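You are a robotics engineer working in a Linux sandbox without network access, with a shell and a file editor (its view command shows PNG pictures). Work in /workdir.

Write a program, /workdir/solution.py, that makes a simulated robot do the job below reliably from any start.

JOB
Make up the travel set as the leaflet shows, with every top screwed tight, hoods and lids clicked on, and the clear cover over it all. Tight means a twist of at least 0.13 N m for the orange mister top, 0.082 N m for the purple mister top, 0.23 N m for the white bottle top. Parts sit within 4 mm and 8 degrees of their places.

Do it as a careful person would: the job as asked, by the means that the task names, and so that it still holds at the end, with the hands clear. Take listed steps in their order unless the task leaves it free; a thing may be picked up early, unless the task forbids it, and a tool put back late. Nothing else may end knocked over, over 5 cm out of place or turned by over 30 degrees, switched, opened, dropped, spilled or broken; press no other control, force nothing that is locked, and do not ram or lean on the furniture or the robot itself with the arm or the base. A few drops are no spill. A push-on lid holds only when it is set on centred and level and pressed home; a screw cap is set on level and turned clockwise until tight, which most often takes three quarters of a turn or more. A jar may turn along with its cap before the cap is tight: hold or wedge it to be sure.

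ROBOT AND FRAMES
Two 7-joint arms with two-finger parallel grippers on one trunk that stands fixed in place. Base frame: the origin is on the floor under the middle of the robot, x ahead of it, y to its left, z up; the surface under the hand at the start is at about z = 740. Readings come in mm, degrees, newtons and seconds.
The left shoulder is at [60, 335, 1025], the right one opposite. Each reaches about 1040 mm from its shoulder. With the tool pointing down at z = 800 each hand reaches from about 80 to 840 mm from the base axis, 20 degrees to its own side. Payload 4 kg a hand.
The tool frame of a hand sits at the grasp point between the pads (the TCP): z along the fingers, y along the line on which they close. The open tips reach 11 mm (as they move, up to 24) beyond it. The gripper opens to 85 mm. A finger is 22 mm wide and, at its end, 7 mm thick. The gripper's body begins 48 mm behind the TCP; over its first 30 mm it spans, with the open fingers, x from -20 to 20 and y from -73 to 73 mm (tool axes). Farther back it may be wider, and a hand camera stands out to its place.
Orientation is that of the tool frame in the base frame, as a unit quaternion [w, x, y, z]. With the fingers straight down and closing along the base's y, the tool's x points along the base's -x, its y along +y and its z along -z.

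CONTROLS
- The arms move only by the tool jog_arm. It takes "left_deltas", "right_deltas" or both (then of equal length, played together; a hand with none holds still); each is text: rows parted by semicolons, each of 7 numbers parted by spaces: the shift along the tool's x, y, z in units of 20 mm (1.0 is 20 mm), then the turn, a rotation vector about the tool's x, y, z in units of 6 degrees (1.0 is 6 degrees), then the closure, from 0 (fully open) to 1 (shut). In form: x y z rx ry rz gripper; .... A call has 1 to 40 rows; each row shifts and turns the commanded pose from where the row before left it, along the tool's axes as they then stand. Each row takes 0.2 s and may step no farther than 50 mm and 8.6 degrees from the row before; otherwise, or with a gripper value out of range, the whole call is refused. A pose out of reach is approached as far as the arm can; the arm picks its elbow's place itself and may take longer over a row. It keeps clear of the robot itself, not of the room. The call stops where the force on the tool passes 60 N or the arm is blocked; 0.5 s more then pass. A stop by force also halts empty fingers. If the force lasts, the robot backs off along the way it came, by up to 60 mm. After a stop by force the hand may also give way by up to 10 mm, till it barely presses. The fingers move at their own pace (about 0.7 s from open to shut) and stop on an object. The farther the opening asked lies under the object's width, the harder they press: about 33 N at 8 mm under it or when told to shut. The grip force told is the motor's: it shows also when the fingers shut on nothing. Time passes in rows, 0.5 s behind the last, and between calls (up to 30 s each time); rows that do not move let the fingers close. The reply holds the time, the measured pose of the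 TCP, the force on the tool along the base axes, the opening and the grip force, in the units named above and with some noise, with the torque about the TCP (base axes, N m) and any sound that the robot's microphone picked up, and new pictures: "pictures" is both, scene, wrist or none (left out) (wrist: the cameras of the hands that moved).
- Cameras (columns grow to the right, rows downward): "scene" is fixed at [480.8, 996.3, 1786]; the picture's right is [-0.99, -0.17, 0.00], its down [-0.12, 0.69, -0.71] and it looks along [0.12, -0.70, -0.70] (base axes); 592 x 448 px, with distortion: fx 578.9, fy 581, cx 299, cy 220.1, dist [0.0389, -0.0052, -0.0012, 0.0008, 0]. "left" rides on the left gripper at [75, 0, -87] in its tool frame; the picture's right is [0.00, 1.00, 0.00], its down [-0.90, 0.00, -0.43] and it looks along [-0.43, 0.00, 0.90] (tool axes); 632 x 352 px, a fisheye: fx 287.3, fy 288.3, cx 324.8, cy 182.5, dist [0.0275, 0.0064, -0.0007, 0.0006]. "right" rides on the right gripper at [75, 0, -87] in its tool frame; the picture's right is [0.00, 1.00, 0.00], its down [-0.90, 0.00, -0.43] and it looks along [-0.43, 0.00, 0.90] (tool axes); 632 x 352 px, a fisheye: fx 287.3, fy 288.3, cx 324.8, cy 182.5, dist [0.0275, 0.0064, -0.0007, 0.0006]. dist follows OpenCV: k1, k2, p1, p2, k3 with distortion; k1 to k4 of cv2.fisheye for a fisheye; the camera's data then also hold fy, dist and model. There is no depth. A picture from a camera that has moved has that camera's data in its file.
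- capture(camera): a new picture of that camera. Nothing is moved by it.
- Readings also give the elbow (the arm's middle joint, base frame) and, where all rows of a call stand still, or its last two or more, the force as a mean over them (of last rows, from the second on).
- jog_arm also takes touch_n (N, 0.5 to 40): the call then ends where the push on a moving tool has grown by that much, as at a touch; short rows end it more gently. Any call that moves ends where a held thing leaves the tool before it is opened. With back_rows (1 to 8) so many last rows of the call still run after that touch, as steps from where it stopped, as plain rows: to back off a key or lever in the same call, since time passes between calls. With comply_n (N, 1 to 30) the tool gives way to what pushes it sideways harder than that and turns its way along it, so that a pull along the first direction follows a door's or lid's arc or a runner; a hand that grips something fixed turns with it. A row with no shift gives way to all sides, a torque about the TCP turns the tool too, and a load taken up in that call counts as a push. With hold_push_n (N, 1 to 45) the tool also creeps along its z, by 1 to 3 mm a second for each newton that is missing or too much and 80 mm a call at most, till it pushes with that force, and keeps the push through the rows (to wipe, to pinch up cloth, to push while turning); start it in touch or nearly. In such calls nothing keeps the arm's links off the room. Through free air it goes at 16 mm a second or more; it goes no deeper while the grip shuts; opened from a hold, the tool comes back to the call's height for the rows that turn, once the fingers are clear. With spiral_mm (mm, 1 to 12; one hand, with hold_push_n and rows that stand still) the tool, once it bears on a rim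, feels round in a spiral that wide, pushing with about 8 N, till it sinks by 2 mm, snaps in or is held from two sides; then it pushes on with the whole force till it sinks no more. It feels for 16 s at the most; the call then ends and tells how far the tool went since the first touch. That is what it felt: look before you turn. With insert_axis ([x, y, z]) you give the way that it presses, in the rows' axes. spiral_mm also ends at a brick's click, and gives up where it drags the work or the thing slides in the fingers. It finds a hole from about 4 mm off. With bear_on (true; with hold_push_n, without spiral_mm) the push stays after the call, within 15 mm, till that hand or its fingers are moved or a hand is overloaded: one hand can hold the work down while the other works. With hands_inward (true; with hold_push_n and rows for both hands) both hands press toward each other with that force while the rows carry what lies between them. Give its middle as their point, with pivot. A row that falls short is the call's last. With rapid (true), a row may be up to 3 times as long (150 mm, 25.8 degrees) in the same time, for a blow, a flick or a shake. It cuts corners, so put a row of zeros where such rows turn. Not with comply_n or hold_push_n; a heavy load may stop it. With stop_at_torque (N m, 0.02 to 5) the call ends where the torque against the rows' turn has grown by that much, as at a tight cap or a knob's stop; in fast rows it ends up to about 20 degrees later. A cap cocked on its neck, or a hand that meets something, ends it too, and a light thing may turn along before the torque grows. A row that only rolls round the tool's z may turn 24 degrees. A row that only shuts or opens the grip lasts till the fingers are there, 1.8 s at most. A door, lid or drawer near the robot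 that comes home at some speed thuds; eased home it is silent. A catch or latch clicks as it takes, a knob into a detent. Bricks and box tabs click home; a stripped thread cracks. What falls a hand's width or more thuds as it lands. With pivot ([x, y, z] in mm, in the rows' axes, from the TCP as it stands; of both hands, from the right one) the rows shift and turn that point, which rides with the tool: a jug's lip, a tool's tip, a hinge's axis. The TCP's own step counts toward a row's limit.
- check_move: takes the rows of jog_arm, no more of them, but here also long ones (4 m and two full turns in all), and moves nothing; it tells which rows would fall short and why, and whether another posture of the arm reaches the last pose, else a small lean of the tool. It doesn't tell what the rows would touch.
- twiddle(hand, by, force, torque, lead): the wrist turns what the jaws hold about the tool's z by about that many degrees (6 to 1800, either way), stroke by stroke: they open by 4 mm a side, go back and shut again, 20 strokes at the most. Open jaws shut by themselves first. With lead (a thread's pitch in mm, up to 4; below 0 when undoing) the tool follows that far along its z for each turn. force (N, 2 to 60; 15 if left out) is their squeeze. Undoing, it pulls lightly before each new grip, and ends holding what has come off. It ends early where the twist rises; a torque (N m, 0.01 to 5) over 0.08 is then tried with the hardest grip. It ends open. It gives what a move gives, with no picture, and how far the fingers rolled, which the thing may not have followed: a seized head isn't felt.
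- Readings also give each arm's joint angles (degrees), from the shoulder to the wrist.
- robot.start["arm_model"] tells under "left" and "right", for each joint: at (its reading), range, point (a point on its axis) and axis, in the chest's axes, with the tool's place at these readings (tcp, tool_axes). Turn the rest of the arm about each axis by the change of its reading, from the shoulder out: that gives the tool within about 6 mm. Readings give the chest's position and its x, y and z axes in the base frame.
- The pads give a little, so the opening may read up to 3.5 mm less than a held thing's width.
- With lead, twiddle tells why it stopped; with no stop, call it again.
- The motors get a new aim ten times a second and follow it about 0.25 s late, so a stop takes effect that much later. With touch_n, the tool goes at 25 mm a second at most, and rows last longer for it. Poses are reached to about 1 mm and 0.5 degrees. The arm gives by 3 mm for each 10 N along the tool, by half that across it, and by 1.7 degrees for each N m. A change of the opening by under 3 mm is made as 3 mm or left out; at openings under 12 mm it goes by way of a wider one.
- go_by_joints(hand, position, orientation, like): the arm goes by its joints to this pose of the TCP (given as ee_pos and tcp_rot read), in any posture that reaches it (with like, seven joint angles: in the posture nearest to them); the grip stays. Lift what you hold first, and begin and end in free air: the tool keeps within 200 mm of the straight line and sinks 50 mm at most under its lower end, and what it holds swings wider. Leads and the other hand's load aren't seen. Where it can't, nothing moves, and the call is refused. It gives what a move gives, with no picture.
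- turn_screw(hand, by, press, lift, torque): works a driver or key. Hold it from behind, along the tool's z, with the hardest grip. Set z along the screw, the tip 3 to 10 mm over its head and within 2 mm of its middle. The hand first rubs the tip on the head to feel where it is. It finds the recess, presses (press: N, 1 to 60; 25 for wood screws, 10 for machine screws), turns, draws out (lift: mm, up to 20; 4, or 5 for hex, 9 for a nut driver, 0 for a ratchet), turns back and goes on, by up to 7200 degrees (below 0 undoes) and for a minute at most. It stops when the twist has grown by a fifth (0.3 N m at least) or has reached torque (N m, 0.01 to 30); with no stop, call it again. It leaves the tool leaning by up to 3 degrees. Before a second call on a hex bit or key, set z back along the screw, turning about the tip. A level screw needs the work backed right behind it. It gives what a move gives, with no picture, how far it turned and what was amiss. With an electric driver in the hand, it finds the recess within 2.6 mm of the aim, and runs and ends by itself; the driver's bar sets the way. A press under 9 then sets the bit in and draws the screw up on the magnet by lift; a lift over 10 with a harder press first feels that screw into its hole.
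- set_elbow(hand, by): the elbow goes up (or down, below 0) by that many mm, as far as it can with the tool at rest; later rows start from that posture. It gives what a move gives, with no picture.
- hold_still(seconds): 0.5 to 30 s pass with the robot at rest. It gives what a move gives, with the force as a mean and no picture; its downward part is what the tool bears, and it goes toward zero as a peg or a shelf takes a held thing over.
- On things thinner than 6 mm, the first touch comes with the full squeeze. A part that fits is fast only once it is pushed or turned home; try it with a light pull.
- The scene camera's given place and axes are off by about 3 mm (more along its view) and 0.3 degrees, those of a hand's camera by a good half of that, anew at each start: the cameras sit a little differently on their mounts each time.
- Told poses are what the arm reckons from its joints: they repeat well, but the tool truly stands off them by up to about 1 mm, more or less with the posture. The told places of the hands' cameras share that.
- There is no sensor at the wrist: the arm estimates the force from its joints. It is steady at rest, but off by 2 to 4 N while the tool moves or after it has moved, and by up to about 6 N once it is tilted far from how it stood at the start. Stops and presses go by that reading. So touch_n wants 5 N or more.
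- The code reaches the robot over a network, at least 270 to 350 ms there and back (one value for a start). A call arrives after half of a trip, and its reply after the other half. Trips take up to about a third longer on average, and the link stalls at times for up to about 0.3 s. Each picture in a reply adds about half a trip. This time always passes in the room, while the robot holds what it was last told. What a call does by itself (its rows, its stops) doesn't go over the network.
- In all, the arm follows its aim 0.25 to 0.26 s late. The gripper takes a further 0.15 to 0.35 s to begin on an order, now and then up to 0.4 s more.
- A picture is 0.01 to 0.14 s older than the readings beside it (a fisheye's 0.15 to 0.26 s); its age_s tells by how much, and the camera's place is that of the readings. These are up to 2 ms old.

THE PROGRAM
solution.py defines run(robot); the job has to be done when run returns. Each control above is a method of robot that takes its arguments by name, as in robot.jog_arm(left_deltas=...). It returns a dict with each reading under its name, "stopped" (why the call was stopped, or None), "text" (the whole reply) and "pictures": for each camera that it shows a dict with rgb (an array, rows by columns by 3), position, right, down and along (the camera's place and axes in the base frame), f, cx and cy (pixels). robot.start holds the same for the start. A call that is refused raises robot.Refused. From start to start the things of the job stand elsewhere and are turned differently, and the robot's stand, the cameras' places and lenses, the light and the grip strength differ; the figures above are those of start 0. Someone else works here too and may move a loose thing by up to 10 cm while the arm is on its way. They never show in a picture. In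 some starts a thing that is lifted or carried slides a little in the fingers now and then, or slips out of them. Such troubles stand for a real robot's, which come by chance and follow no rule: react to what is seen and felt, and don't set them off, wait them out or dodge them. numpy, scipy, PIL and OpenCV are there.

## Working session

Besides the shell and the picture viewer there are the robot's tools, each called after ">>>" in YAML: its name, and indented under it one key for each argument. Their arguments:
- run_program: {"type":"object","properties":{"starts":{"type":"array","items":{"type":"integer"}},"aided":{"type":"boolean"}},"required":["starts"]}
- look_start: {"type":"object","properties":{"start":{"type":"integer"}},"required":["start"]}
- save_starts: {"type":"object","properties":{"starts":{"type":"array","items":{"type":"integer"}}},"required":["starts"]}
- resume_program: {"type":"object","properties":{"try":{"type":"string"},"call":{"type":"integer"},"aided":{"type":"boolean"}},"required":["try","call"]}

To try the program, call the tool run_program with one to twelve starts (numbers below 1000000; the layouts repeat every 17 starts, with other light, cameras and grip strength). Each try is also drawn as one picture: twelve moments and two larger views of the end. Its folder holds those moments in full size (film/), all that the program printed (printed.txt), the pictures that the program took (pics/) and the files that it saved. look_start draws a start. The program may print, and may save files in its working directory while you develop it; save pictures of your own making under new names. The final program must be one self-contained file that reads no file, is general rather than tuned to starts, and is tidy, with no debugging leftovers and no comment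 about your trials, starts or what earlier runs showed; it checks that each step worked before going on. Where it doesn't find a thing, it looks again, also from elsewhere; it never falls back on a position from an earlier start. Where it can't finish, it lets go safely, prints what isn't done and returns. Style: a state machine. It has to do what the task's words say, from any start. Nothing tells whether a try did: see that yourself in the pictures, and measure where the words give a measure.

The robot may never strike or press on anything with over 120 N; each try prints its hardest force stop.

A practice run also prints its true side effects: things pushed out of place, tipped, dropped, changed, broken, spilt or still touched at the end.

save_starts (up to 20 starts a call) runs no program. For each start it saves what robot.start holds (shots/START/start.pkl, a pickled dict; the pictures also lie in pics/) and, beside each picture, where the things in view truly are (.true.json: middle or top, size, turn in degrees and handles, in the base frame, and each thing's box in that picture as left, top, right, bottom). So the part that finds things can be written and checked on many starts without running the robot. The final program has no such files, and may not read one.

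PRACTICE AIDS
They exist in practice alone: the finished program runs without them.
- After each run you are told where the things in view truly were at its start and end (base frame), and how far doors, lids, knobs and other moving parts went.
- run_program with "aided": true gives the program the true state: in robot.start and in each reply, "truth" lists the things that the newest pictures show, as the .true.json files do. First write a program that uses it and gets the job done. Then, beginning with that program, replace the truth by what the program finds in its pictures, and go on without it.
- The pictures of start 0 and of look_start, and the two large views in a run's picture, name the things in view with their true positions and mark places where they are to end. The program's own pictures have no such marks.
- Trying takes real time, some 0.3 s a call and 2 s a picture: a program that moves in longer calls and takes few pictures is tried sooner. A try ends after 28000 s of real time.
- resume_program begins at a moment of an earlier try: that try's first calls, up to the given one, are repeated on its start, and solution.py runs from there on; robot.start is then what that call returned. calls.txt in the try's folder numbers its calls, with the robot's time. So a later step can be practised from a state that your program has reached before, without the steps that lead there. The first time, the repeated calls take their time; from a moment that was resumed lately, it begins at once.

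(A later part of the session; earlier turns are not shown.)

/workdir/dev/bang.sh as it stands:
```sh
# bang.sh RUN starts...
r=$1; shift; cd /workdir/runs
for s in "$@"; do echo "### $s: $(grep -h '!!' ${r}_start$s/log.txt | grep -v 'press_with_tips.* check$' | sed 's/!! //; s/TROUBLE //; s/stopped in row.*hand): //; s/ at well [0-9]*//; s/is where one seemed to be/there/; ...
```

>>> run_program:
  starts: [50,51,52,53,54,55,56,57,58,59,60,61]
  aided: false

```text
start 50: the program ran to its end; ended at 1861 s after 776 calls; force stops 0; side effects: none; picture: runs/049_start50/film.png
truly, at the start (base frame, mm): travel case middle [723.0, 37.0, 755.0], turned -86.0 degrees; mister bottle middle [659.0, -161.0, 785.0], turned -85.0 degrees; mister bottle middle [654.0, -216.0, 785.0], turned -80.0 degrees; green squeeze bottle middle [551.0, 41.0, 783.0], turned -109.0 degrees; yellow squeeze bottle middle [552.0, -118.0, 783.0], turned -111.0 degrees; pink squeeze bottle middle [526.0, -31.0, 783.0], turned -77.0 degrees; cream pot middle [548.0, 188.0, 755.0], turned -74.0 degrees; cream pot middle [557.0, 112.0, 755.0], turned -111.0 degrees; travel funnel middle [549.0, 297.0, 767.0], turned -77.0 degrees; dropper middle [806.0, -379.0, 788.0], turned -62.0 degrees; cream spatula middle [783.0, -335.0, 785.0], turned -62.0 degrees; case cover middle [698.0, 420.0, 806.0], turned 1.0 degrees; orange mister top middle [752.0, -278.0, 803.0], turned -62.0 degrees; orange mister hood middle [647.0, -272.0, 752.0], turned -108.0 degrees; purple mister top middle [726.0, -229.0, 803.0], turned -62.0 degrees; purple mister hood middle [646.0, -333.0, 752.0], turned -97.0 degrees
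truly, at the end (base frame, mm): travel case middle [727.0, 39.0, 755.0], turned -85.0 degrees; mister bottle middle [747.0, 161.0, 793.0], turned -33.0 degrees; mister bottle middle [752.0, 102.0, 793.0], turned -61.0 degrees; green squeeze bottle middle [757.0, 41.0, 791.0], turned -141.0 degrees; yellow squeeze bottle middle [763.0, -18.0, 791.0], turned -141.0 degrees; pink squeeze bottle middle [769.0, -78.0, 791.0], turned -111.0 degrees; cream pot middle [691.0, 82.0, 773.0], turned -87.0 degrees; cream pot middle [685.0, 147.0, 773.0], turned -104.0 degrees; travel funnel middle [697.0, 15.0, 785.0], turned -100.0 degrees; dropper middle [703.0, -43.0, 790.0], turned -34.0 degrees; cream spatula middle [707.0, -89.0, 787.0], turned -85.0 degrees; case cover middle [727.0, 40.0, 827.0], turned -85.0 degrees; orange mister top middle [747.0, 161.0, 809.0], turned -144.0 degrees; orange mister hood middle [747.0, 161.0, 854.0], turned -75.0 degrees; purple mister top middle [752.0, 102.0, 809.0], turned -131.0 degrees; purple mister hood middle [752.0, 102.0, 854.0], turned -64.0 degrees
left | 0 | cpu 41

start 51: the program ran to its end; ended at 2489 s after 1036 calls; force stops 0; side effects: none; picture: runs/049_start51/film.png
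truly, at the start (base frame, mm): travel case middle [733.0, 34.0, 755.0], turned -96.0 degrees; mister bottle middle [632.0, -172.0, 785.0], turned -102.0 degrees; mister bottle middle [641.0, -237.0, 785.0], turned -86.0 degrees; green squeeze bottle middle [606.0, 38.0, 783.0], turned -95.0 degrees; yellow squeeze bottle middle [536.0, -132.0, 783.0], turned -110.0 degrees; pink squeeze bottle middle [565.0, -18.0, 783.0], turned -95.0 degrees; cream pot middle [584.0, 211.0, 755.0], turned -81.0 degrees; cream pot middle [543.0, 115.0, 755.0], turned -74.0 degrees; travel funnel middle [563.0, 290.0, 767.0], turned -107.0 degrees; dropper middle [725.0, -347.0, 788.0], turned -114.0 degrees; cream spatula middle [746.0, -301.0, 785.0], turned -114.0 degrees; case cover middle [734.0, 432.0, 806.0], turned -3.0 degrees; orange mister top middle [773.0, -242.0, 803.0], turned -114.0 degrees; orange mister hood middle [652.0, -306.0, 752.0], turned -89.0 degrees; purple mister top middle [796.0, -192.0, 803.0], turned -114.0 degrees; purple mister hood middle [581.0, -367.0, 752.0], turned -70.0 degrees
truly, at the end (base frame, mm): travel case middle [734.0, 33.0, 755.0], turned -96.0 degrees; mister bottle middle [778.0, 149.0, 793.0], turned -102.0 degrees; mister bottle middle [772.0, 89.0, 793.0], turned -37.0 degrees; green squeeze bottle middle [766.0, 29.0, 791.0], turned -44.0 degrees; yellow squeeze bottle middle [758.0, -31.0, 791.0], turned -63.0 degrees; pink squeeze bottle middle [752.0, -90.0, 791.0], turned -102.0 degrees; cream pot middle [715.0, 148.0, 773.0], turned -83.0 degrees; cream pot middle [708.0, 82.0, 773.0], turned -42.0 degrees; travel funnel middle [700.0, 14.0, 785.0], turned -134.0 degrees; dropper middle [694.0, -43.0, 790.0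], turned -88.0 degrees; cream spatula middle [690.0, -88.0, 787.0], turned -96.0 degrees; case cover middle [734.0, 32.0, 827.0], turned -96.0 degrees; orange mister top middle [778.0, 149.0, 809.0], turned 163.0 degrees; purple mister top middle [772.0, 89.0, 809.0], turned 176.0 degrees; purple mister hood middle [772.0, 89.0, 854.0], turned -75.0 degrees; white bottle top middle [766.0, 29.0, 832.0], turned -144.0 degrees
left | 0 | cpu 73 |  112 !! TROUBLE insert the mister bottle does not go in |  112 !! put_aside mister bottle at well 1 deliver |  377 !! TROUBLE insert the orange mister top does not go in |  384 !! show orange mister top at well 1 deliver |  524 !! TROUBLE grip the fingers did not close on the orange hood |  858 !! TROUBLE aim the left arm stopped: stopped in row 10 (left hand): the held thing left the tool; the com

start 52: the program ran to its end; ended at 1875 s after 690 calls; force stops 0; side effects: none; picture: runs/049_start52/film.png
truly, at the start (base frame, mm): travel case middle [713.0, 46.0, 755.0], turned -96.0 degrees; mister bottle middle [645.0, -159.0, 785.0], turned -83.0 degrees; mister bottle middle [616.0, -243.0, 785.0], turned -84.0 degrees; green squeeze bottle middle [571.0, 35.0, 783.0], turned -71.0 degrees; yellow squeeze bottle middle [578.0, -119.0, 783.0], turned -103.0 degrees; pink squeeze bottle middle [537.0, -49.0, 783.0], turned -62.0 degrees; cream pot middle [531.0, 207.0, 755.0], turned -91.0 degrees; cream pot middle [585.0, 116.0, 755.0], turned -109.0 degrees; travel funnel middle [586.0, 323.0, 767.0], turned -105.0 degrees; dropper middle [712.0, -365.0, 788.0], turned -94.0 degrees; cream spatula middle [715.0, -315.0, 785.0], turned -94.0 degrees; case cover middle [675.0, 445.0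, 806.0], turned -3.0 degrees; orange mister top middle [719.0, -250.0, 803.0], turned -94.0 degrees; orange mister hood middle [783.0, -211.0, 752.0], turned -82.0 degrees; purple mister top middle [722.0, -195.0, 803.0], turned -94.0 degrees; purple mister hood middle [650.0, -367.0, 752.0], turned -116.0 degrees
truly, at the end (base frame, mm): travel case middle [716.0, 49.0, 755.0], turned -96.0 degrees; mister bottle middle [759.0, 164.0, 793.0], turned -71.0 degrees; mister bottle middle [752.0, 105.0, 793.0], turned -32.0 degrees; green squeeze bottle middle [746.0, 45.0, 791.0], turned -69.0 degrees; yellow squeeze bottle middle [741.0, -14.0, 791.0], turned -92.0 degrees; pink squeeze bottle middle [735.0, -74.0, 791.0], turned -63.0 degrees; cream pot middle [689.0, 97.0, 773.0], turned -64.0 degrees; cream pot middle [695.0, 164.0, 773.0], turned -99.0 degrees; travel funnel middle [682.0, 30.0, 785.0], turned -162.0 degrees; dropper middle [677.0, -28.0, 790.0], turned -65.0 degrees; cream spatula middle [673.0, -73.0, 787.0], turned -96.0 degrees; case cover middle [716.0, 48.0, 827.0], turned -96.0 degrees; orange mister top middle [759.0, 164.0, 809.0], turned -170.0 degrees; orange mister hood middle [759.0, 164.0, 854.0], turned -41.0 degrees; purple mister top middle [752.0, 105.0, 809.0], turned -162.0 degrees; purple mister hood middle [752.0, 105.0, 854.0], turned -80.0 degrees
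left | 0 | cpu 49

start 53: the program ran to its end; ended at 2040 s after 786 calls; force stops 0; side effects: none; picture: runs/049_start53/film.png
truly, at the start (base frame, mm): travel case middle [730.0, 35.0, 755.0], turned -82.0 degrees; mister bottle middle [611.0, -186.0, 785.0], turned -87.0 degrees; mister bottle middle [629.0, -254.0, 785.0], turned -85.0 degrees; green squeeze bottle middle [538.0, 29.0, 783.0], turned -101.0 degrees; yellow squeeze bottle middle [557.0, -123.0, 783.0], turned -97.0 degrees; pink squeeze bottle middle [557.0, -42.0, 783.0], turned -106.0 degrees; cream pot middle [552.0, 196.0, 755.0], turned -84.0 degrees; cream pot middle [565.0, 109.0, 755.0], turned -69.0 degrees; travel funnel middle [554.0, 273.0, 767.0], turned -87.0 degrees; dropper middle [724.0, -345.0, 788.0], turned -112.0 degrees; cream spatula middle [743.0, -299.0, 785.0], turned -112.0 degrees; case cover middle [720.0, 443.0, 806.0], turned 7.0 degrees; orange mister top middle [767.0, -238.0, 803.0], turned -112.0 degrees; orange mister hood middle [569.0, -254.0, 752.0], turned -90.0 degrees; purple mister top middle [788.0, -187.0, 803.0], turned -112.0 degrees; purple mister hood middle [654.0, -327.0, 752.0], turned -114.0 degrees
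truly, at the end (base frame, mm): travel case middle [734.0, 35.0, 755.0], turned -82.0 degrees; mister bottle middle [748.0, 158.0, 793.0], turned -67.0 degrees; mister bottle middle [756.0, 98.0, 793.0], turned -63.0 degrees; green squeeze bottle middle [765.0, 39.0, 791.0], turned -108.0 degrees; yellow squeeze bottle middle [772.0, -21.0, 791.0], turned -121.0 degrees; pink squeeze bottle middle [780.0, -81.0, 791.0], turned -119.0 degrees; cream pot middle [697.0, 77.0, 773.0], turned -96.0 degrees; cream pot middle [688.0, 142.0, 773.0], turned -57.0 degrees; travel funnel middle [705.0, 9.0, 785.0], turned -100.0 degrees; dropper middle [713.0, -48.0, 790.0], turned -87.0 degrees; cream spatula middle [720.0, -93.0, 787.0], turned -82.0 degrees; case cover middle [734.0, 34.0, 827.0], turned -83.0 degrees; orange mister top middle [748.0, 158.0, 809.0], turned 174.0 degrees; orange mister hood middle [748.0, 158.0, 854.0], turned -51.0 degrees; purple mister top middle [756.0, 98.0, 809.0], turned 174.0 degrees; purple mister hood middle [756.0, 98.0, 854.0], turned -74.0 degrees
left | 0 | cpu 62 |  249 !! TROUBLE aim the left arm stopped: stopped in row 13 (left hand): the held thing left the tool; the com |  562 !! TROUBLE grip the fingers did not close on the cream pot |  754 !! TROUBLE insert the cover touched something on its way down |  754 !! put_aside cover deliver

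start 54: the program ran to its end; ended at 2003 s after 784 calls; force stops 0; side effects: none; picture: runs/049_start54/film.png
truly, at the start (base frame, mm): travel case middle [731.0, 25.0, 755.0], turned -87.0 degrees; mister bottle middle [708.0, -186.0, 785.0], turned -92.0 degrees; mister bottle middle [617.0, -233.0, 785.0], turned -125.0 degrees; green squeeze bottle middle [590.0, 23.0, 783.0], turned -90.0 degrees; yellow squeeze bottle middle [576.0, -127.0, 783.0], turned -101.0 degrees; pink squeeze bottle middle [558.0, -54.0, 783.0], turned -63.0 degrees; cream pot middle [565.0, 207.0, 755.0], turned -110.0 degrees; cream pot middle [586.0, 112.0, 755.0], turned -86.0 degrees; travel funnel middle [561.0, 304.0, 767.0], turned -74.0 degrees; dropper middle [773.0, -372.0, 788.0], turned -99.0 degrees; cream spatula middle [781.0, -323.0, 785.0], turned -99.0 degrees; case cover middle [687.0, 430.0, 806.0], turned 4.0 degrees; orange mister top middle [792.0, -259.0, 803.0], turned -99.0 degrees; orange mister hood middle [597.0, -318.0, 752.0], turned -115.0 degrees; purple mister top middle [800.0, -205.0, 803.0], turned -99.0 degrees; purple mister hood middle [556.0, -374.0, 752.0], turned -121.0 degrees
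truly, at the end (base frame, mm): travel case middle [733.0, 26.0, 755.0], turned -87.0 degrees; mister bottle middle [758.0, 147.0, 793.0], turned -68.0 degrees; mister bottle middle [762.0, 88.0, 793.0], turned -102.0 degrees; green squeeze bottle middle [764.0, 28.0, 791.0], turned -113.0 degrees; yellow squeeze bottle middle [767.0, -33.0, 791.0], turned -112.0 degrees; pink squeeze bottle middle [770.0, -93.0, 791.0], turned -89.0 degrees; cream pot middle [700.0, 70.0, 773.0], turned -135.0 degrees; cream pot middle [697.0, 137.0, 773.0], turned -86.0 degrees; travel funnel middle [703.0, 2.0, 785.0], turned -124.0 degrees; dropper middle [706.0, -55.0, 790.0], turned -73.0 degrees; cream spatula middle [708.0, -101.0, 787.0], turned -86.0 degrees; case cover middle [734.0, 26.0, 827.0], turned -87.0 degrees; orange mister top middle [758.0, 147.0, 809.0], turned -162.0 degrees; orange mister hood middle [758.0, 147.0, 854.0], turned -79.0 degrees; purple mister top middle [762.0, 88.0, 809.0], turned -167.0 degrees; purple mister hood middle [762.0, 88.0, 854.0], turned -46.0 degrees
left | 0 | cpu 47 |  568 !! TROUBLE approach the pot lid is not where it was seen |  751 !! TROUBLE insert the cover does not go in |  751 !! put_aside cover deliver

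start 55: the program ran to its end; ended at 1834 s after 699 calls; force stops 0; side effects: none; picture: runs/049_start55/film.png
truly, at the start (base frame, mm): travel case middle [721.0, 50.0, 755.0], turned -97.0 degrees; mister bottle middle [680.0, -154.0, 785.0], turned -94.0 degrees; mister bottle middle [625.0, -159.0, 785.0], turned -86.0 degrees; green squeeze bottle middle [543.0, 35.0, 783.0], turned -102.0 degrees; yellow squeeze bottle middle [580.0, -87.0, 783.0], turned -78.0 degrees; pink squeeze bottle middle [565.0, -25.0, 783.0], turned -88.0 degrees; cream pot middle [550.0, 208.0, 755.0], turned -103.0 degrees; cream pot middle [578.0, 137.0, 755.0], turned -104.0 degrees; travel funnel middle [551.0, 279.0, 767.0], turned -85.0 degrees; dropper middle [769.0, -367.0, 788.0], turned -92.0 degrees; cream spatula middle [771.0, -317.0, 785.0], turned -92.0 degrees; case cover middle [741.0, 430.0, 806.0], turned -16.0 degrees; orange mister top middle [774.0, -252.0, 803.0], turned -92.0 degrees; orange mister hood middle [669.0, -244.0, 752.0], turned -128.0 degrees; purple mister top middle [776.0, -197.0, 803.0], turned -92.0 degrees; purple mister hood middle [649.0, -360.0, 752.0], turned -116.0 degrees
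truly, at the end (base frame, mm): travel case middle [724.0, 48.0, 755.0], turned -97.0 degrees; mister bottle middle [770.0, 163.0, 793.0], turned -76.0 degrees; mister bottle middle [762.0, 104.0, 793.0], turned -37.0 degrees; green squeeze bottle middle [755.0, 45.0, 791.0], turned -93.0 degrees; yellow squeeze bottle middle [746.0, -16.0, 791.0], turned -66.0 degrees; pink squeeze bottle middle [739.0, -75.0, 791.0], turned -93.0 degrees; cream pot middle [700.0, 97.0, 773.0], turned -109.0 degrees; cream pot middle [708.0, 164.0, 773.0], turned -98.0 degrees; travel funnel middle [690.0, 31.0, 785.0], turned -98.0 degrees; dropper middle [683.0, -27.0, 790.0], turned -63.0 degrees; cream spatula middle [677.0, -71.0, 787.0], turned -99.0 degrees; case cover middle [724.0, 48.0, 827.0], turned -97.0 degrees; orange mister top middle [770.0, 163.0, 809.0], turned -162.0 degrees; orange mister hood middle [770.0, 163.0, 854.0], turned -98.0 degrees; purple mister top middle [762.0, 104.0, 809.0], turned -159.0 degrees; purple mister hood middle [762.0, 104.0, 854.0], turned -82.0 degrees
left | 0 | cpu 41

start 56: the program ran to its end; ended at 1908 s after 746 calls; force stops 0; side effects: none; picture: runs/049_start56/film.png
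truly, at the start (base frame, mm): travel case middle [729.0, 42.0, 755.0], turned -96.0 degrees; mister bottle middle [610.0, -110.0, 785.0], turned -82.0 degrees; mister bottle middle [651.0, -228.0, 785.0], turned -65.0 degrees; green squeeze bottle middle [595.0, 80.0, 783.0], turned -96.0 degrees; yellow squeeze bottle middle [537.0, -98.0, 783.0], turned -124.0 degrees; pink squeeze bottle middle [569.0, -9.0, 783.0], turned -59.0 degrees; cream pot middle [536.0, 197.0, 755.0], turned -78.0 degrees; cream pot middle [603.0, 144.0, 755.0], turned -105.0 degrees; travel funnel middle [567.0, 276.0, 767.0], turned -86.0 degrees; dropper middle [751.0, -391.0, 788.0], turned -79.0 degrees; cream spatula middle [742.0, -342.0, 785.0], turned -79.0 degrees; case cover middle [667.0, 423.0, 806.0], turned 2.0 degrees; orange mister top middle [729.0, -278.0, 803.0], turned -79.0 degrees; orange mister hood middle [566.0, -297.0, 752.0], turned -107.0 degrees; purple mister top middle [718.0, -224.0, 803.0], turned -79.0 degrees; purple mister hood middle [635.0, -391.0, 752.0], turned -106.0 degrees
truly, at the end (base frame, mm): travel case middle [729.0, 41.0, 755.0], turned -96.0 degrees; mister bottle middle [773.0, 157.0, 793.0], turned -75.0 degrees; mister bottle middle [765.0, 97.0, 793.0], turned -34.0 degrees; green squeeze bottle middle [760.0, 38.0, 791.0], turned -99.0 degrees; yellow squeeze bottle middle [753.0, -22.0, 791.0], turned -95.0 degrees; pink squeeze bottle middle [746.0, -81.0, 791.0], turned -125.0 degrees; cream pot middle [703.0, 90.0, 773.0], turned -65.0 degrees; cream pot middle [709.0, 156.0, 773.0], turned -102.0 degrees; travel funnel middle [695.0, 23.0, 785.0], turned -100.0 degrees; dropper middle [688.0, -36.0, 791.0], turned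 -49.0 degrees; cream spatula middle [684.0, -80.0, 787.0], turned -97.0 degrees; case cover middle [729.0, 40.0, 827.0], turned -96.0 degrees; orange mister top middle [773.0, 157.0, 809.0], turned -150.0 degrees; purple mister top middle [765.0, 97.0, 809.0], turned -168.0 degrees; purple mister hood middle [765.0, 97.0, 854.0], turned -70.0 degrees; white bottle top middle [760.0, 38.0, 832.0], turned -156.0 degrees
left | 0 | cpu 51 |  558 !! TROUBLE aim the left arm stopped: stopped in row 12 (left hand): the held thing left the tool; the com

start 57: the program ran to its end; ended at 1996 s after 778 calls; force stops 0; side effects: none; picture: runs/049_start57/film.png
truly, at the start (base frame, mm): travel case middle [703.0, 32.0, 755.0], turned -85.0 degrees; mister bottle middle [657.0, -184.0, 785.0], turned -106.0 degrees; mister bottle middle [641.0, -245.0, 785.0], turned -122.0 degrees; green squeeze bottle middle [567.0, 25.0, 783.0], turned -100.0 degrees; yellow squeeze bottle middle [573.0, -126.0, 783.0], turned -60.0 degrees; pink squeeze bottle middle [521.0, -55.0, 783.0], turned -86.0 degrees; cream pot middle [549.0, 203.0, 755.0], turned -125.0 degrees; cream pot middle [581.0, 116.0, 755.0], turned -85.0 degrees; travel funnel middle [577.0, 276.0, 767.0], turned -83.0 degrees; dropper middle [724.0, -354.0, 788.0], turned -92.0 degrees; cream spatula middle [726.0, -304.0, 785.0], turned -92.0 degrees; case cover middle [673.0, 421.0, 806.0], turned -11.0 degrees; orange mister top middle [728.0, -239.0, 803.0], turned -92.0 degrees; orange mister hood middle [658.0, -298.0, 752.0], turned -79.0 degrees; purple mister top middle [730.0, -184.0, 803.0], turned -92.0 degrees; purple mister hood middle [542.0, -343.0, 752.0], turned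 -107.0 degrees
truly, at the end (base frame, mm): travel case middle [701.0, 35.0, 755.0], turned -83.0 degrees; mister bottle middle [717.0, 158.0, 793.0], turned -159.0 degrees; mister bottle middle [725.0, 99.0, 793.0], turned -136.0 degrees; green squeeze bottle middle [732.0, 38.0, 791.0], turned -118.0 degrees; yellow squeeze bottle middle [738.0, -21.0, 791.0], turned -70.0 degrees; pink squeeze bottle middle [745.0, -81.0, 791.0], turned -100.0 degrees; cream pot middle [664.0, 77.0, 773.0], turned -137.0 degrees; cream pot middle [657.0, 142.0, 773.0], turned -80.0 degrees; travel funnel middle [671.0, 11.0, 785.0], turned -98.0 degrees; dropper middle [680.0, -48.0, 790.0], turned -66.0 degrees; cream spatula middle [685.0, -92.0, 787.0], turned -83.0 degrees; case cover middle [701.0, 36.0, 827.0], turned -83.0 degrees; orange mister top middle [717.0, 158.0, 809.0], turned 110.0 degrees; orange mister hood middle [717.0, 158.0, 854.0], turned -43.0 degrees; purple mister top middle [725.0, 99.0, 809.0], turned 161.0 degrees; purple mister hood middle [725.0, 99.0, 854.0], turned -15.0 degrees
left | 0 | cpu 53 |  281 !! TROUBLE approach the purple hood is not where it was seen

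start 58: the program ran to its end; ended at 2126 s after 801 calls; force stops 0; side effects: none; picture: runs/049_start58/film.png
truly, at the start (base frame, mm): travel case middle [737.0, 54.0, 755.0], turned -99.0 degrees; mister bottle middle [609.0, -157.0, 785.0], turned -94.0 degrees; mister bottle middle [626.0, -222.0, 785.0], turned -108.0 degrees; green squeeze bottle middle [598.0, 34.0, 783.0], turned -109.0 degrees; yellow squeeze bottle middle [550.0, -133.0, 783.0], turned -98.0 degrees; pink squeeze bottle middle [598.0, -47.0, 783.0], turned -108.0 degrees; cream pot middle [531.0, 190.0, 755.0], turned -97.0 degrees; cream pot middle [590.0, 100.0, 755.0], turned -82.0 degrees; travel funnel middle [543.0, 252.0, 767.0], turned -90.0 degrees; dropper middle [757.0, -338.0, 788.0], turned -74.0 degrees; cream spatula middle [744.0, -290.0, 785.0], turned -74.0 degrees; case cover middle [790.0, 397.0, 806.0], turned -1.0 degrees; orange mister top middle [726.0, -227.0, 803.0], turned -74.0 degrees; orange mister hood middle [634.0, -284.0, 752.0], turned -100.0 degrees; purple mister top middle [712.0, -174.0, 803.0], turned -74.0 degrees; purple mister hood middle [748.0, -397.0, 752.0], turned -92.0 degrees
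truly, at the end (base frame, mm): travel case middle [740.0, 58.0, 755.0], turned -98.0 degrees; mister bottle middle [789.0, 171.0, 793.0], turned -80.0 degrees; mister bottle middle [780.0, 113.0, 793.0], turned -65.0 degrees; green squeeze bottle middle [771.0, 53.0, 791.0], turned -129.0 degrees; yellow squeeze bottle middle [763.0, -7.0, 791.0], turned -64.0 degrees; pink squeeze bottle middle [754.0, -66.0, 791.0], turned -96.0 degrees; cream pot middle [716.0, 107.0, 773.0], turned -99.0 degrees; cream pot middle [725.0, 173.0, 773.0], turned -70.0 degrees; travel funnel middle [706.0, 41.0, 785.0], turned -101.0 degrees; dropper middle [699.0, -17.0, 790.0], turned -48.0 degrees; cream spatula middle [692.0, -62.0, 787.0], turned -98.0 degrees; case cover middle [740.0, 58.0, 827.0], turned -98.0 degrees; orange mister top middle [789.0, 171.0, 809.0], turned -146.0 degrees; orange mister hood middle [789.0, 171.0, 854.0], turned -66.0 degrees; purple mister top middle [780.0, 113.0, 809.0], turned -133.0 degrees; purple mister hood middle [780.0, 113.0, 854.0], turned -127.0 degrees
left | 0 | cpu 63 |  205 !! TROUBLE aim the left arm stopped: stopped in row 5 (left hand): the held thing left the tool; the comm |  508 !! TROUBLE approach the white bottle top is not where it was seen |  657 !! TROUBLE approach something has been moved

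start 59: the program ran to its end; ended at 1863 s after 697 calls; force stops 0; side effects: none; picture: runs/049_start59/film.png
truly, at the start (base frame, mm): travel case middle [673.0, 38.0, 755.0], turned -91.0 degrees; mister bottle middle [674.0, -182.0, 785.0], turned -86.0 degrees; mister bottle middle [641.0, -251.0, 785.0], turned -88.0 degrees; green squeeze bottle middle [562.0, 24.0, 783.0], turned -96.0 degrees; yellow squeeze bottle middle [528.0, -110.0, 783.0], turned -79.0 degrees; pink squeeze bottle middle [558.0, -42.0, 783.0], turned -100.0 degrees; cream pot middle [561.0, 195.0, 755.0], turned -93.0 degrees; cream pot middle [531.0, 113.0, 755.0], turned -107.0 degrees; travel funnel middle [542.0, 279.0, 767.0], turned -81.0 degrees; dropper middle [760.0, -350.0, 788.0], turned -115.0 degrees; cream spatula middle [781.0, -305.0, 785.0], turned -115.0 degrees; case cover middle [743.0, 419.0, 806.0], turned -2.0 degrees; orange mister top middle [808.0, -246.0, 803.0], turned -115.0 degrees; orange mister hood middle [676.0, -304.0, 752.0], turned -69.0 degrees; purple mister top middle [831.0, -196.0, 803.0], turned -115.0 degrees; purple mister hood middle [655.0, -385.0, 752.0], turned -98.0 degrees
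truly, at the end (base frame, mm): travel case middle [676.0, 39.0, 755.0], turned -91.0 degrees; mister bottle middle [709.0, 158.0, 793.0], turned -67.0 degrees; mister bottle middle [708.0, 98.0, 793.0], turned -62.0 degrees; green squeeze bottle middle [707.0, 38.0, 791.0], turned -62.0 degrees; yellow squeeze bottle middle [706.0, -22.0, 791.0], turned -29.0 degrees; pink squeeze bottle middle [704.0, -82.0, 791.0], turned -28.0 degrees; cream pot middle [646.0, 151.0, 773.0], turned -92.0 degrees; cream pot middle [646.0, 85.0, 773.0], turned -115.0 degrees; travel funnel middle [644.0, 17.0, 785.0], turned -93.0 degrees; dropper middle [644.0, -41.0, 790.0], turned -87.0 degrees; cream spatula middle [643.0, -86.0, 787.0], turned -91.0 degrees; case cover middle [676.0, 38.0, 827.0], turned -91.0 degrees; orange mister top middle [709.0, 158.0, 809.0], turned 179.0 degrees; orange mister hood middle [709.0, 158.0, 854.0], turned -37.0 degrees; purple mister top middle [708.0, 98.0, 809.0], turned 180.0 degrees; purple mister hood middle [708.0, 98.0, 854.0], turned -59.0 degrees
left | 0 | cpu 50 |  112 !! check pink bottle at well 5 review

start 60: the program ran to its end; ended at 1960 s after 768 calls; force stops 0; side effects: none; picture: runs/049_start60/film.png
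truly, at the start (base frame, mm): travel case middle [668.0, 26.0, 755.0], turned -91.0 degrees; mister bottle middle [646.0, -170.0, 785.0], turned -99.0 degrees; mister bottle middle [616.0, -245.0, 785.0], turned -86.0 degrees; green squeeze bottle middle [558.0, 48.0, 783.0], turned -82.0 degrees; yellow squeeze bottle middle [532.0, -99.0, 783.0], turned -85.0 degrees; pink squeeze bottle middle [559.0, -31.0, 783.0], turned -91.0 degrees; cream pot middle [550.0, 185.0, 755.0], turned -72.0 degrees; cream pot middle [539.0, 109.0, 755.0], turned -99.0 degrees; travel funnel middle [565.0, 286.0, 767.0], turned -87.0 degrees; dropper middle [764.0, -387.0, 788.0], turned -80.0 degrees; cream spatula middle [756.0, -337.0, 785.0], turned -80.0 degrees; case cover middle [777.0, 405.0, 806.0], turned 8.0 degrees; orange mister top middle [745.0, -273.0, 803.0], turned -80.0 degrees; orange mister hood middle [661.0, -281.0, 752.0], turned -84.0 degrees; purple mister top middle [735.0, -219.0, 803.0], turned -80.0 degrees; purple mister hood middle [645.0, -357.0, 752.0], turned -89.0 degrees
truly, at the end (base frame, mm): travel case middle [671.0, 27.0, 755.0], turned -91.0 degrees; mister bottle middle [704.0, 146.0, 793.0], turned -75.0 degrees; mister bottle middle [703.0, 87.0, 793.0], turned -59.0 degrees; green squeeze bottle middle [702.0, 27.0, 791.0], turned -98.0 degrees; yellow squeeze bottle middle [701.0, -33.0, 791.0], turned -58.0 degrees; pink squeeze bottle middle [700.0, -94.0, 791.0], turned -124.0 degrees; cream pot middle [642.0, 139.0, 773.0], turned -74.0 degrees; cream pot middle [641.0, 74.0, 773.0], turned -98.0 degrees; travel funnel middle [638.0, 6.0, 785.0], turned -107.0 degrees; dropper middle [639.0, -52.0, 790.0], turned -51.0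 degrees; cream spatula middle [639.0, -97.0, 787.0], turned -90.0 degrees; case cover middle [671.0, 26.0, 827.0], turned -91.0 degrees; orange mister top middle [704.0, 146.0, 809.0], turned -137.0 degrees; orange mister hood middle [704.0, 146.0, 854.0], turned -107.0 degrees; purple mister top middle [703.0, 87.0, 809.0], turned -145.0 degrees; purple mister hood middle [703.0, 87.0, 854.0], turned -53.0 degrees
left | 0 | cpu 45 |  635 !! TROUBLE approach something has been moved

start 61: the program ran to its end; ended at 2005 s after 804 calls; force stops 0; side effects: none; picture: runs/049_start61/film.png
truly, at the start (base frame, mm): travel case middle [708.0, 54.0, 755.0], turned -77.0 degrees; mister bottle middle [626.0, -175.0, 785.0], turned -73.0 degrees; mister bottle middle [632.0, -254.0, 785.0], turned -110.0 degrees; green squeeze bottle middle [530.0, 40.0, 783.0], turned -91.0 degrees; yellow squeeze bottle middle [537.0, -133.0, 783.0], turned -80.0 degrees; pink squeeze bottle middle [562.0, -36.0, 783.0], turned -100.0 degrees; cream pot middle [538.0, 190.0, 755.0], turned -87.0 degrees; cream pot middle [560.0, 112.0, 755.0], turned -85.0 degrees; travel funnel middle [583.0, 296.0, 767.0], turned -92.0 degrees; dropper middle [832.0, -332.0, 788.0], turned -59.0 degrees; cream spatula middle [806.0, -289.0, 785.0], turned -59.0 degrees; case cover middle [701.0, 440.0, 806.0], turned 2.0 degrees; orange mister top middle [773.0, -234.0, 803.0], turned -59.0 degrees; orange mister hood middle [607.0, -306.0, 752.0], turned -115.0 degrees; purple mister top middle [745.0, -186.0, 803.0], turned -59.0 degrees; purple mister hood middle [609.0, -348.0, 752.0], turned -91.0 degrees
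truly, at the end (base frame, mm): travel case middle [712.0, 52.0, 755.0], turned -78.0 degrees; mister bottle middle [717.0, 176.0, 793.0], turned -63.0 degrees; mister bottle middle [730.0, 117.0, 793.0], turned -93.0 degrees; green squeeze bottle middle [743.0, 58.0, 791.0], turned -105.0 degrees; yellow squeeze bottle middle [754.0, -1.0, 791.0], turned -57.0 degrees; pink squeeze bottle middle [767.0, -60.0, 791.0], turned -111.0 degrees; cream pot middle [672.0, 91.0, 773.0], turned -100.0 degrees; cream pot middle [657.0, 155.0, 773.0], turned -79.0 degrees; travel funnel middle [686.0, 25.0, 785.0], turned -100.0 degrees; dropper middle [699.0, -33.0, 790.0], turned -34.0 degrees; cream spatula middle [708.0, -77.0, 787.0], turned -78.0 degrees; case cover middle [712.0, 51.0, 827.0], turned -78.0 degrees; orange mister top middle [717.0, 176.0, 809.0], turned -171.0 degrees; orange mister hood middle [717.0, 176.0, 854.0], turned -69.0 degrees; purple mister top middle [730.0, 117.0, 809.0], turned -140.0 degrees; purple mister hood middle [730.0, 117.0, 854.0], turned -46.0 degrees
left | 0 | cpu 42 |  764 !! TROUBLE aim the left arm stopped: stopped in row 29 (left hand): the held thing left the tool; the com
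```

```bash
cd /workdir; ls runs | tail -14; bash dev/bang.sh 049 50 51 52 53 54 55 56 57 58 59 60 61; ls runs/049_start51 runs/049_start51/film | head -40
```

```text
048_start5
048_start8
049_start50
049_start51
049_start52
049_start53
049_start54
049_start55
049_start56
049_start57
049_start58
049_start59
049_start60
049_start61
### 50: 
### 51: 112 insert the mister bottle does not go in |112 put_aside mister bottle deliver |377 insert the orange mister top does not go in |384 show orange mister top deliver |524 grip the fingers did not close on the orange hood |858 aim the left arm stopped: the held thing left the tool; the commanded pose is no
### 52: 
### 53: 249 aim the left arm stopped: the held thing left the tool; the commanded pose is no |562 grip the fingers did not close on the cream pot |754 insert the cover touched something on its way down |754 put_aside cover deliver
### 54: 568 approach the pot lid is not where it was seen |751 insert the cover does not go in |751 put_aside cover deliver
### 55: 
### 56: 558 aim the left arm stopped: the held thing left the tool; the commanded pose is no
### 57: 281 approach the purple hood is not where it was seen
### 58: 205 aim the left arm stopped: the held thing left the tool; the commanded pose is no |508 approach the white bottle top is not where it was seen |657 approach something has been moved
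### 59: 112 check pink bottle review
### 60: 635 approach something has been moved
### 61: 764 aim the left arm stopped: the held thing left the tool; the commanded pose is no
runs/049_start51:
calls.txt
film
film.png
log.txt
meta.pkl
pics
printed.txt
solution.py

runs/049_start51/film:
00_0s.png
01_66s.png
02_119s.png
03_241s.png
04_378s.png
05_590s.png
06_806s.png
07_995s.png
08_1229s.png
09_1678s.png
10_2072s.png
11_2489s.png
```

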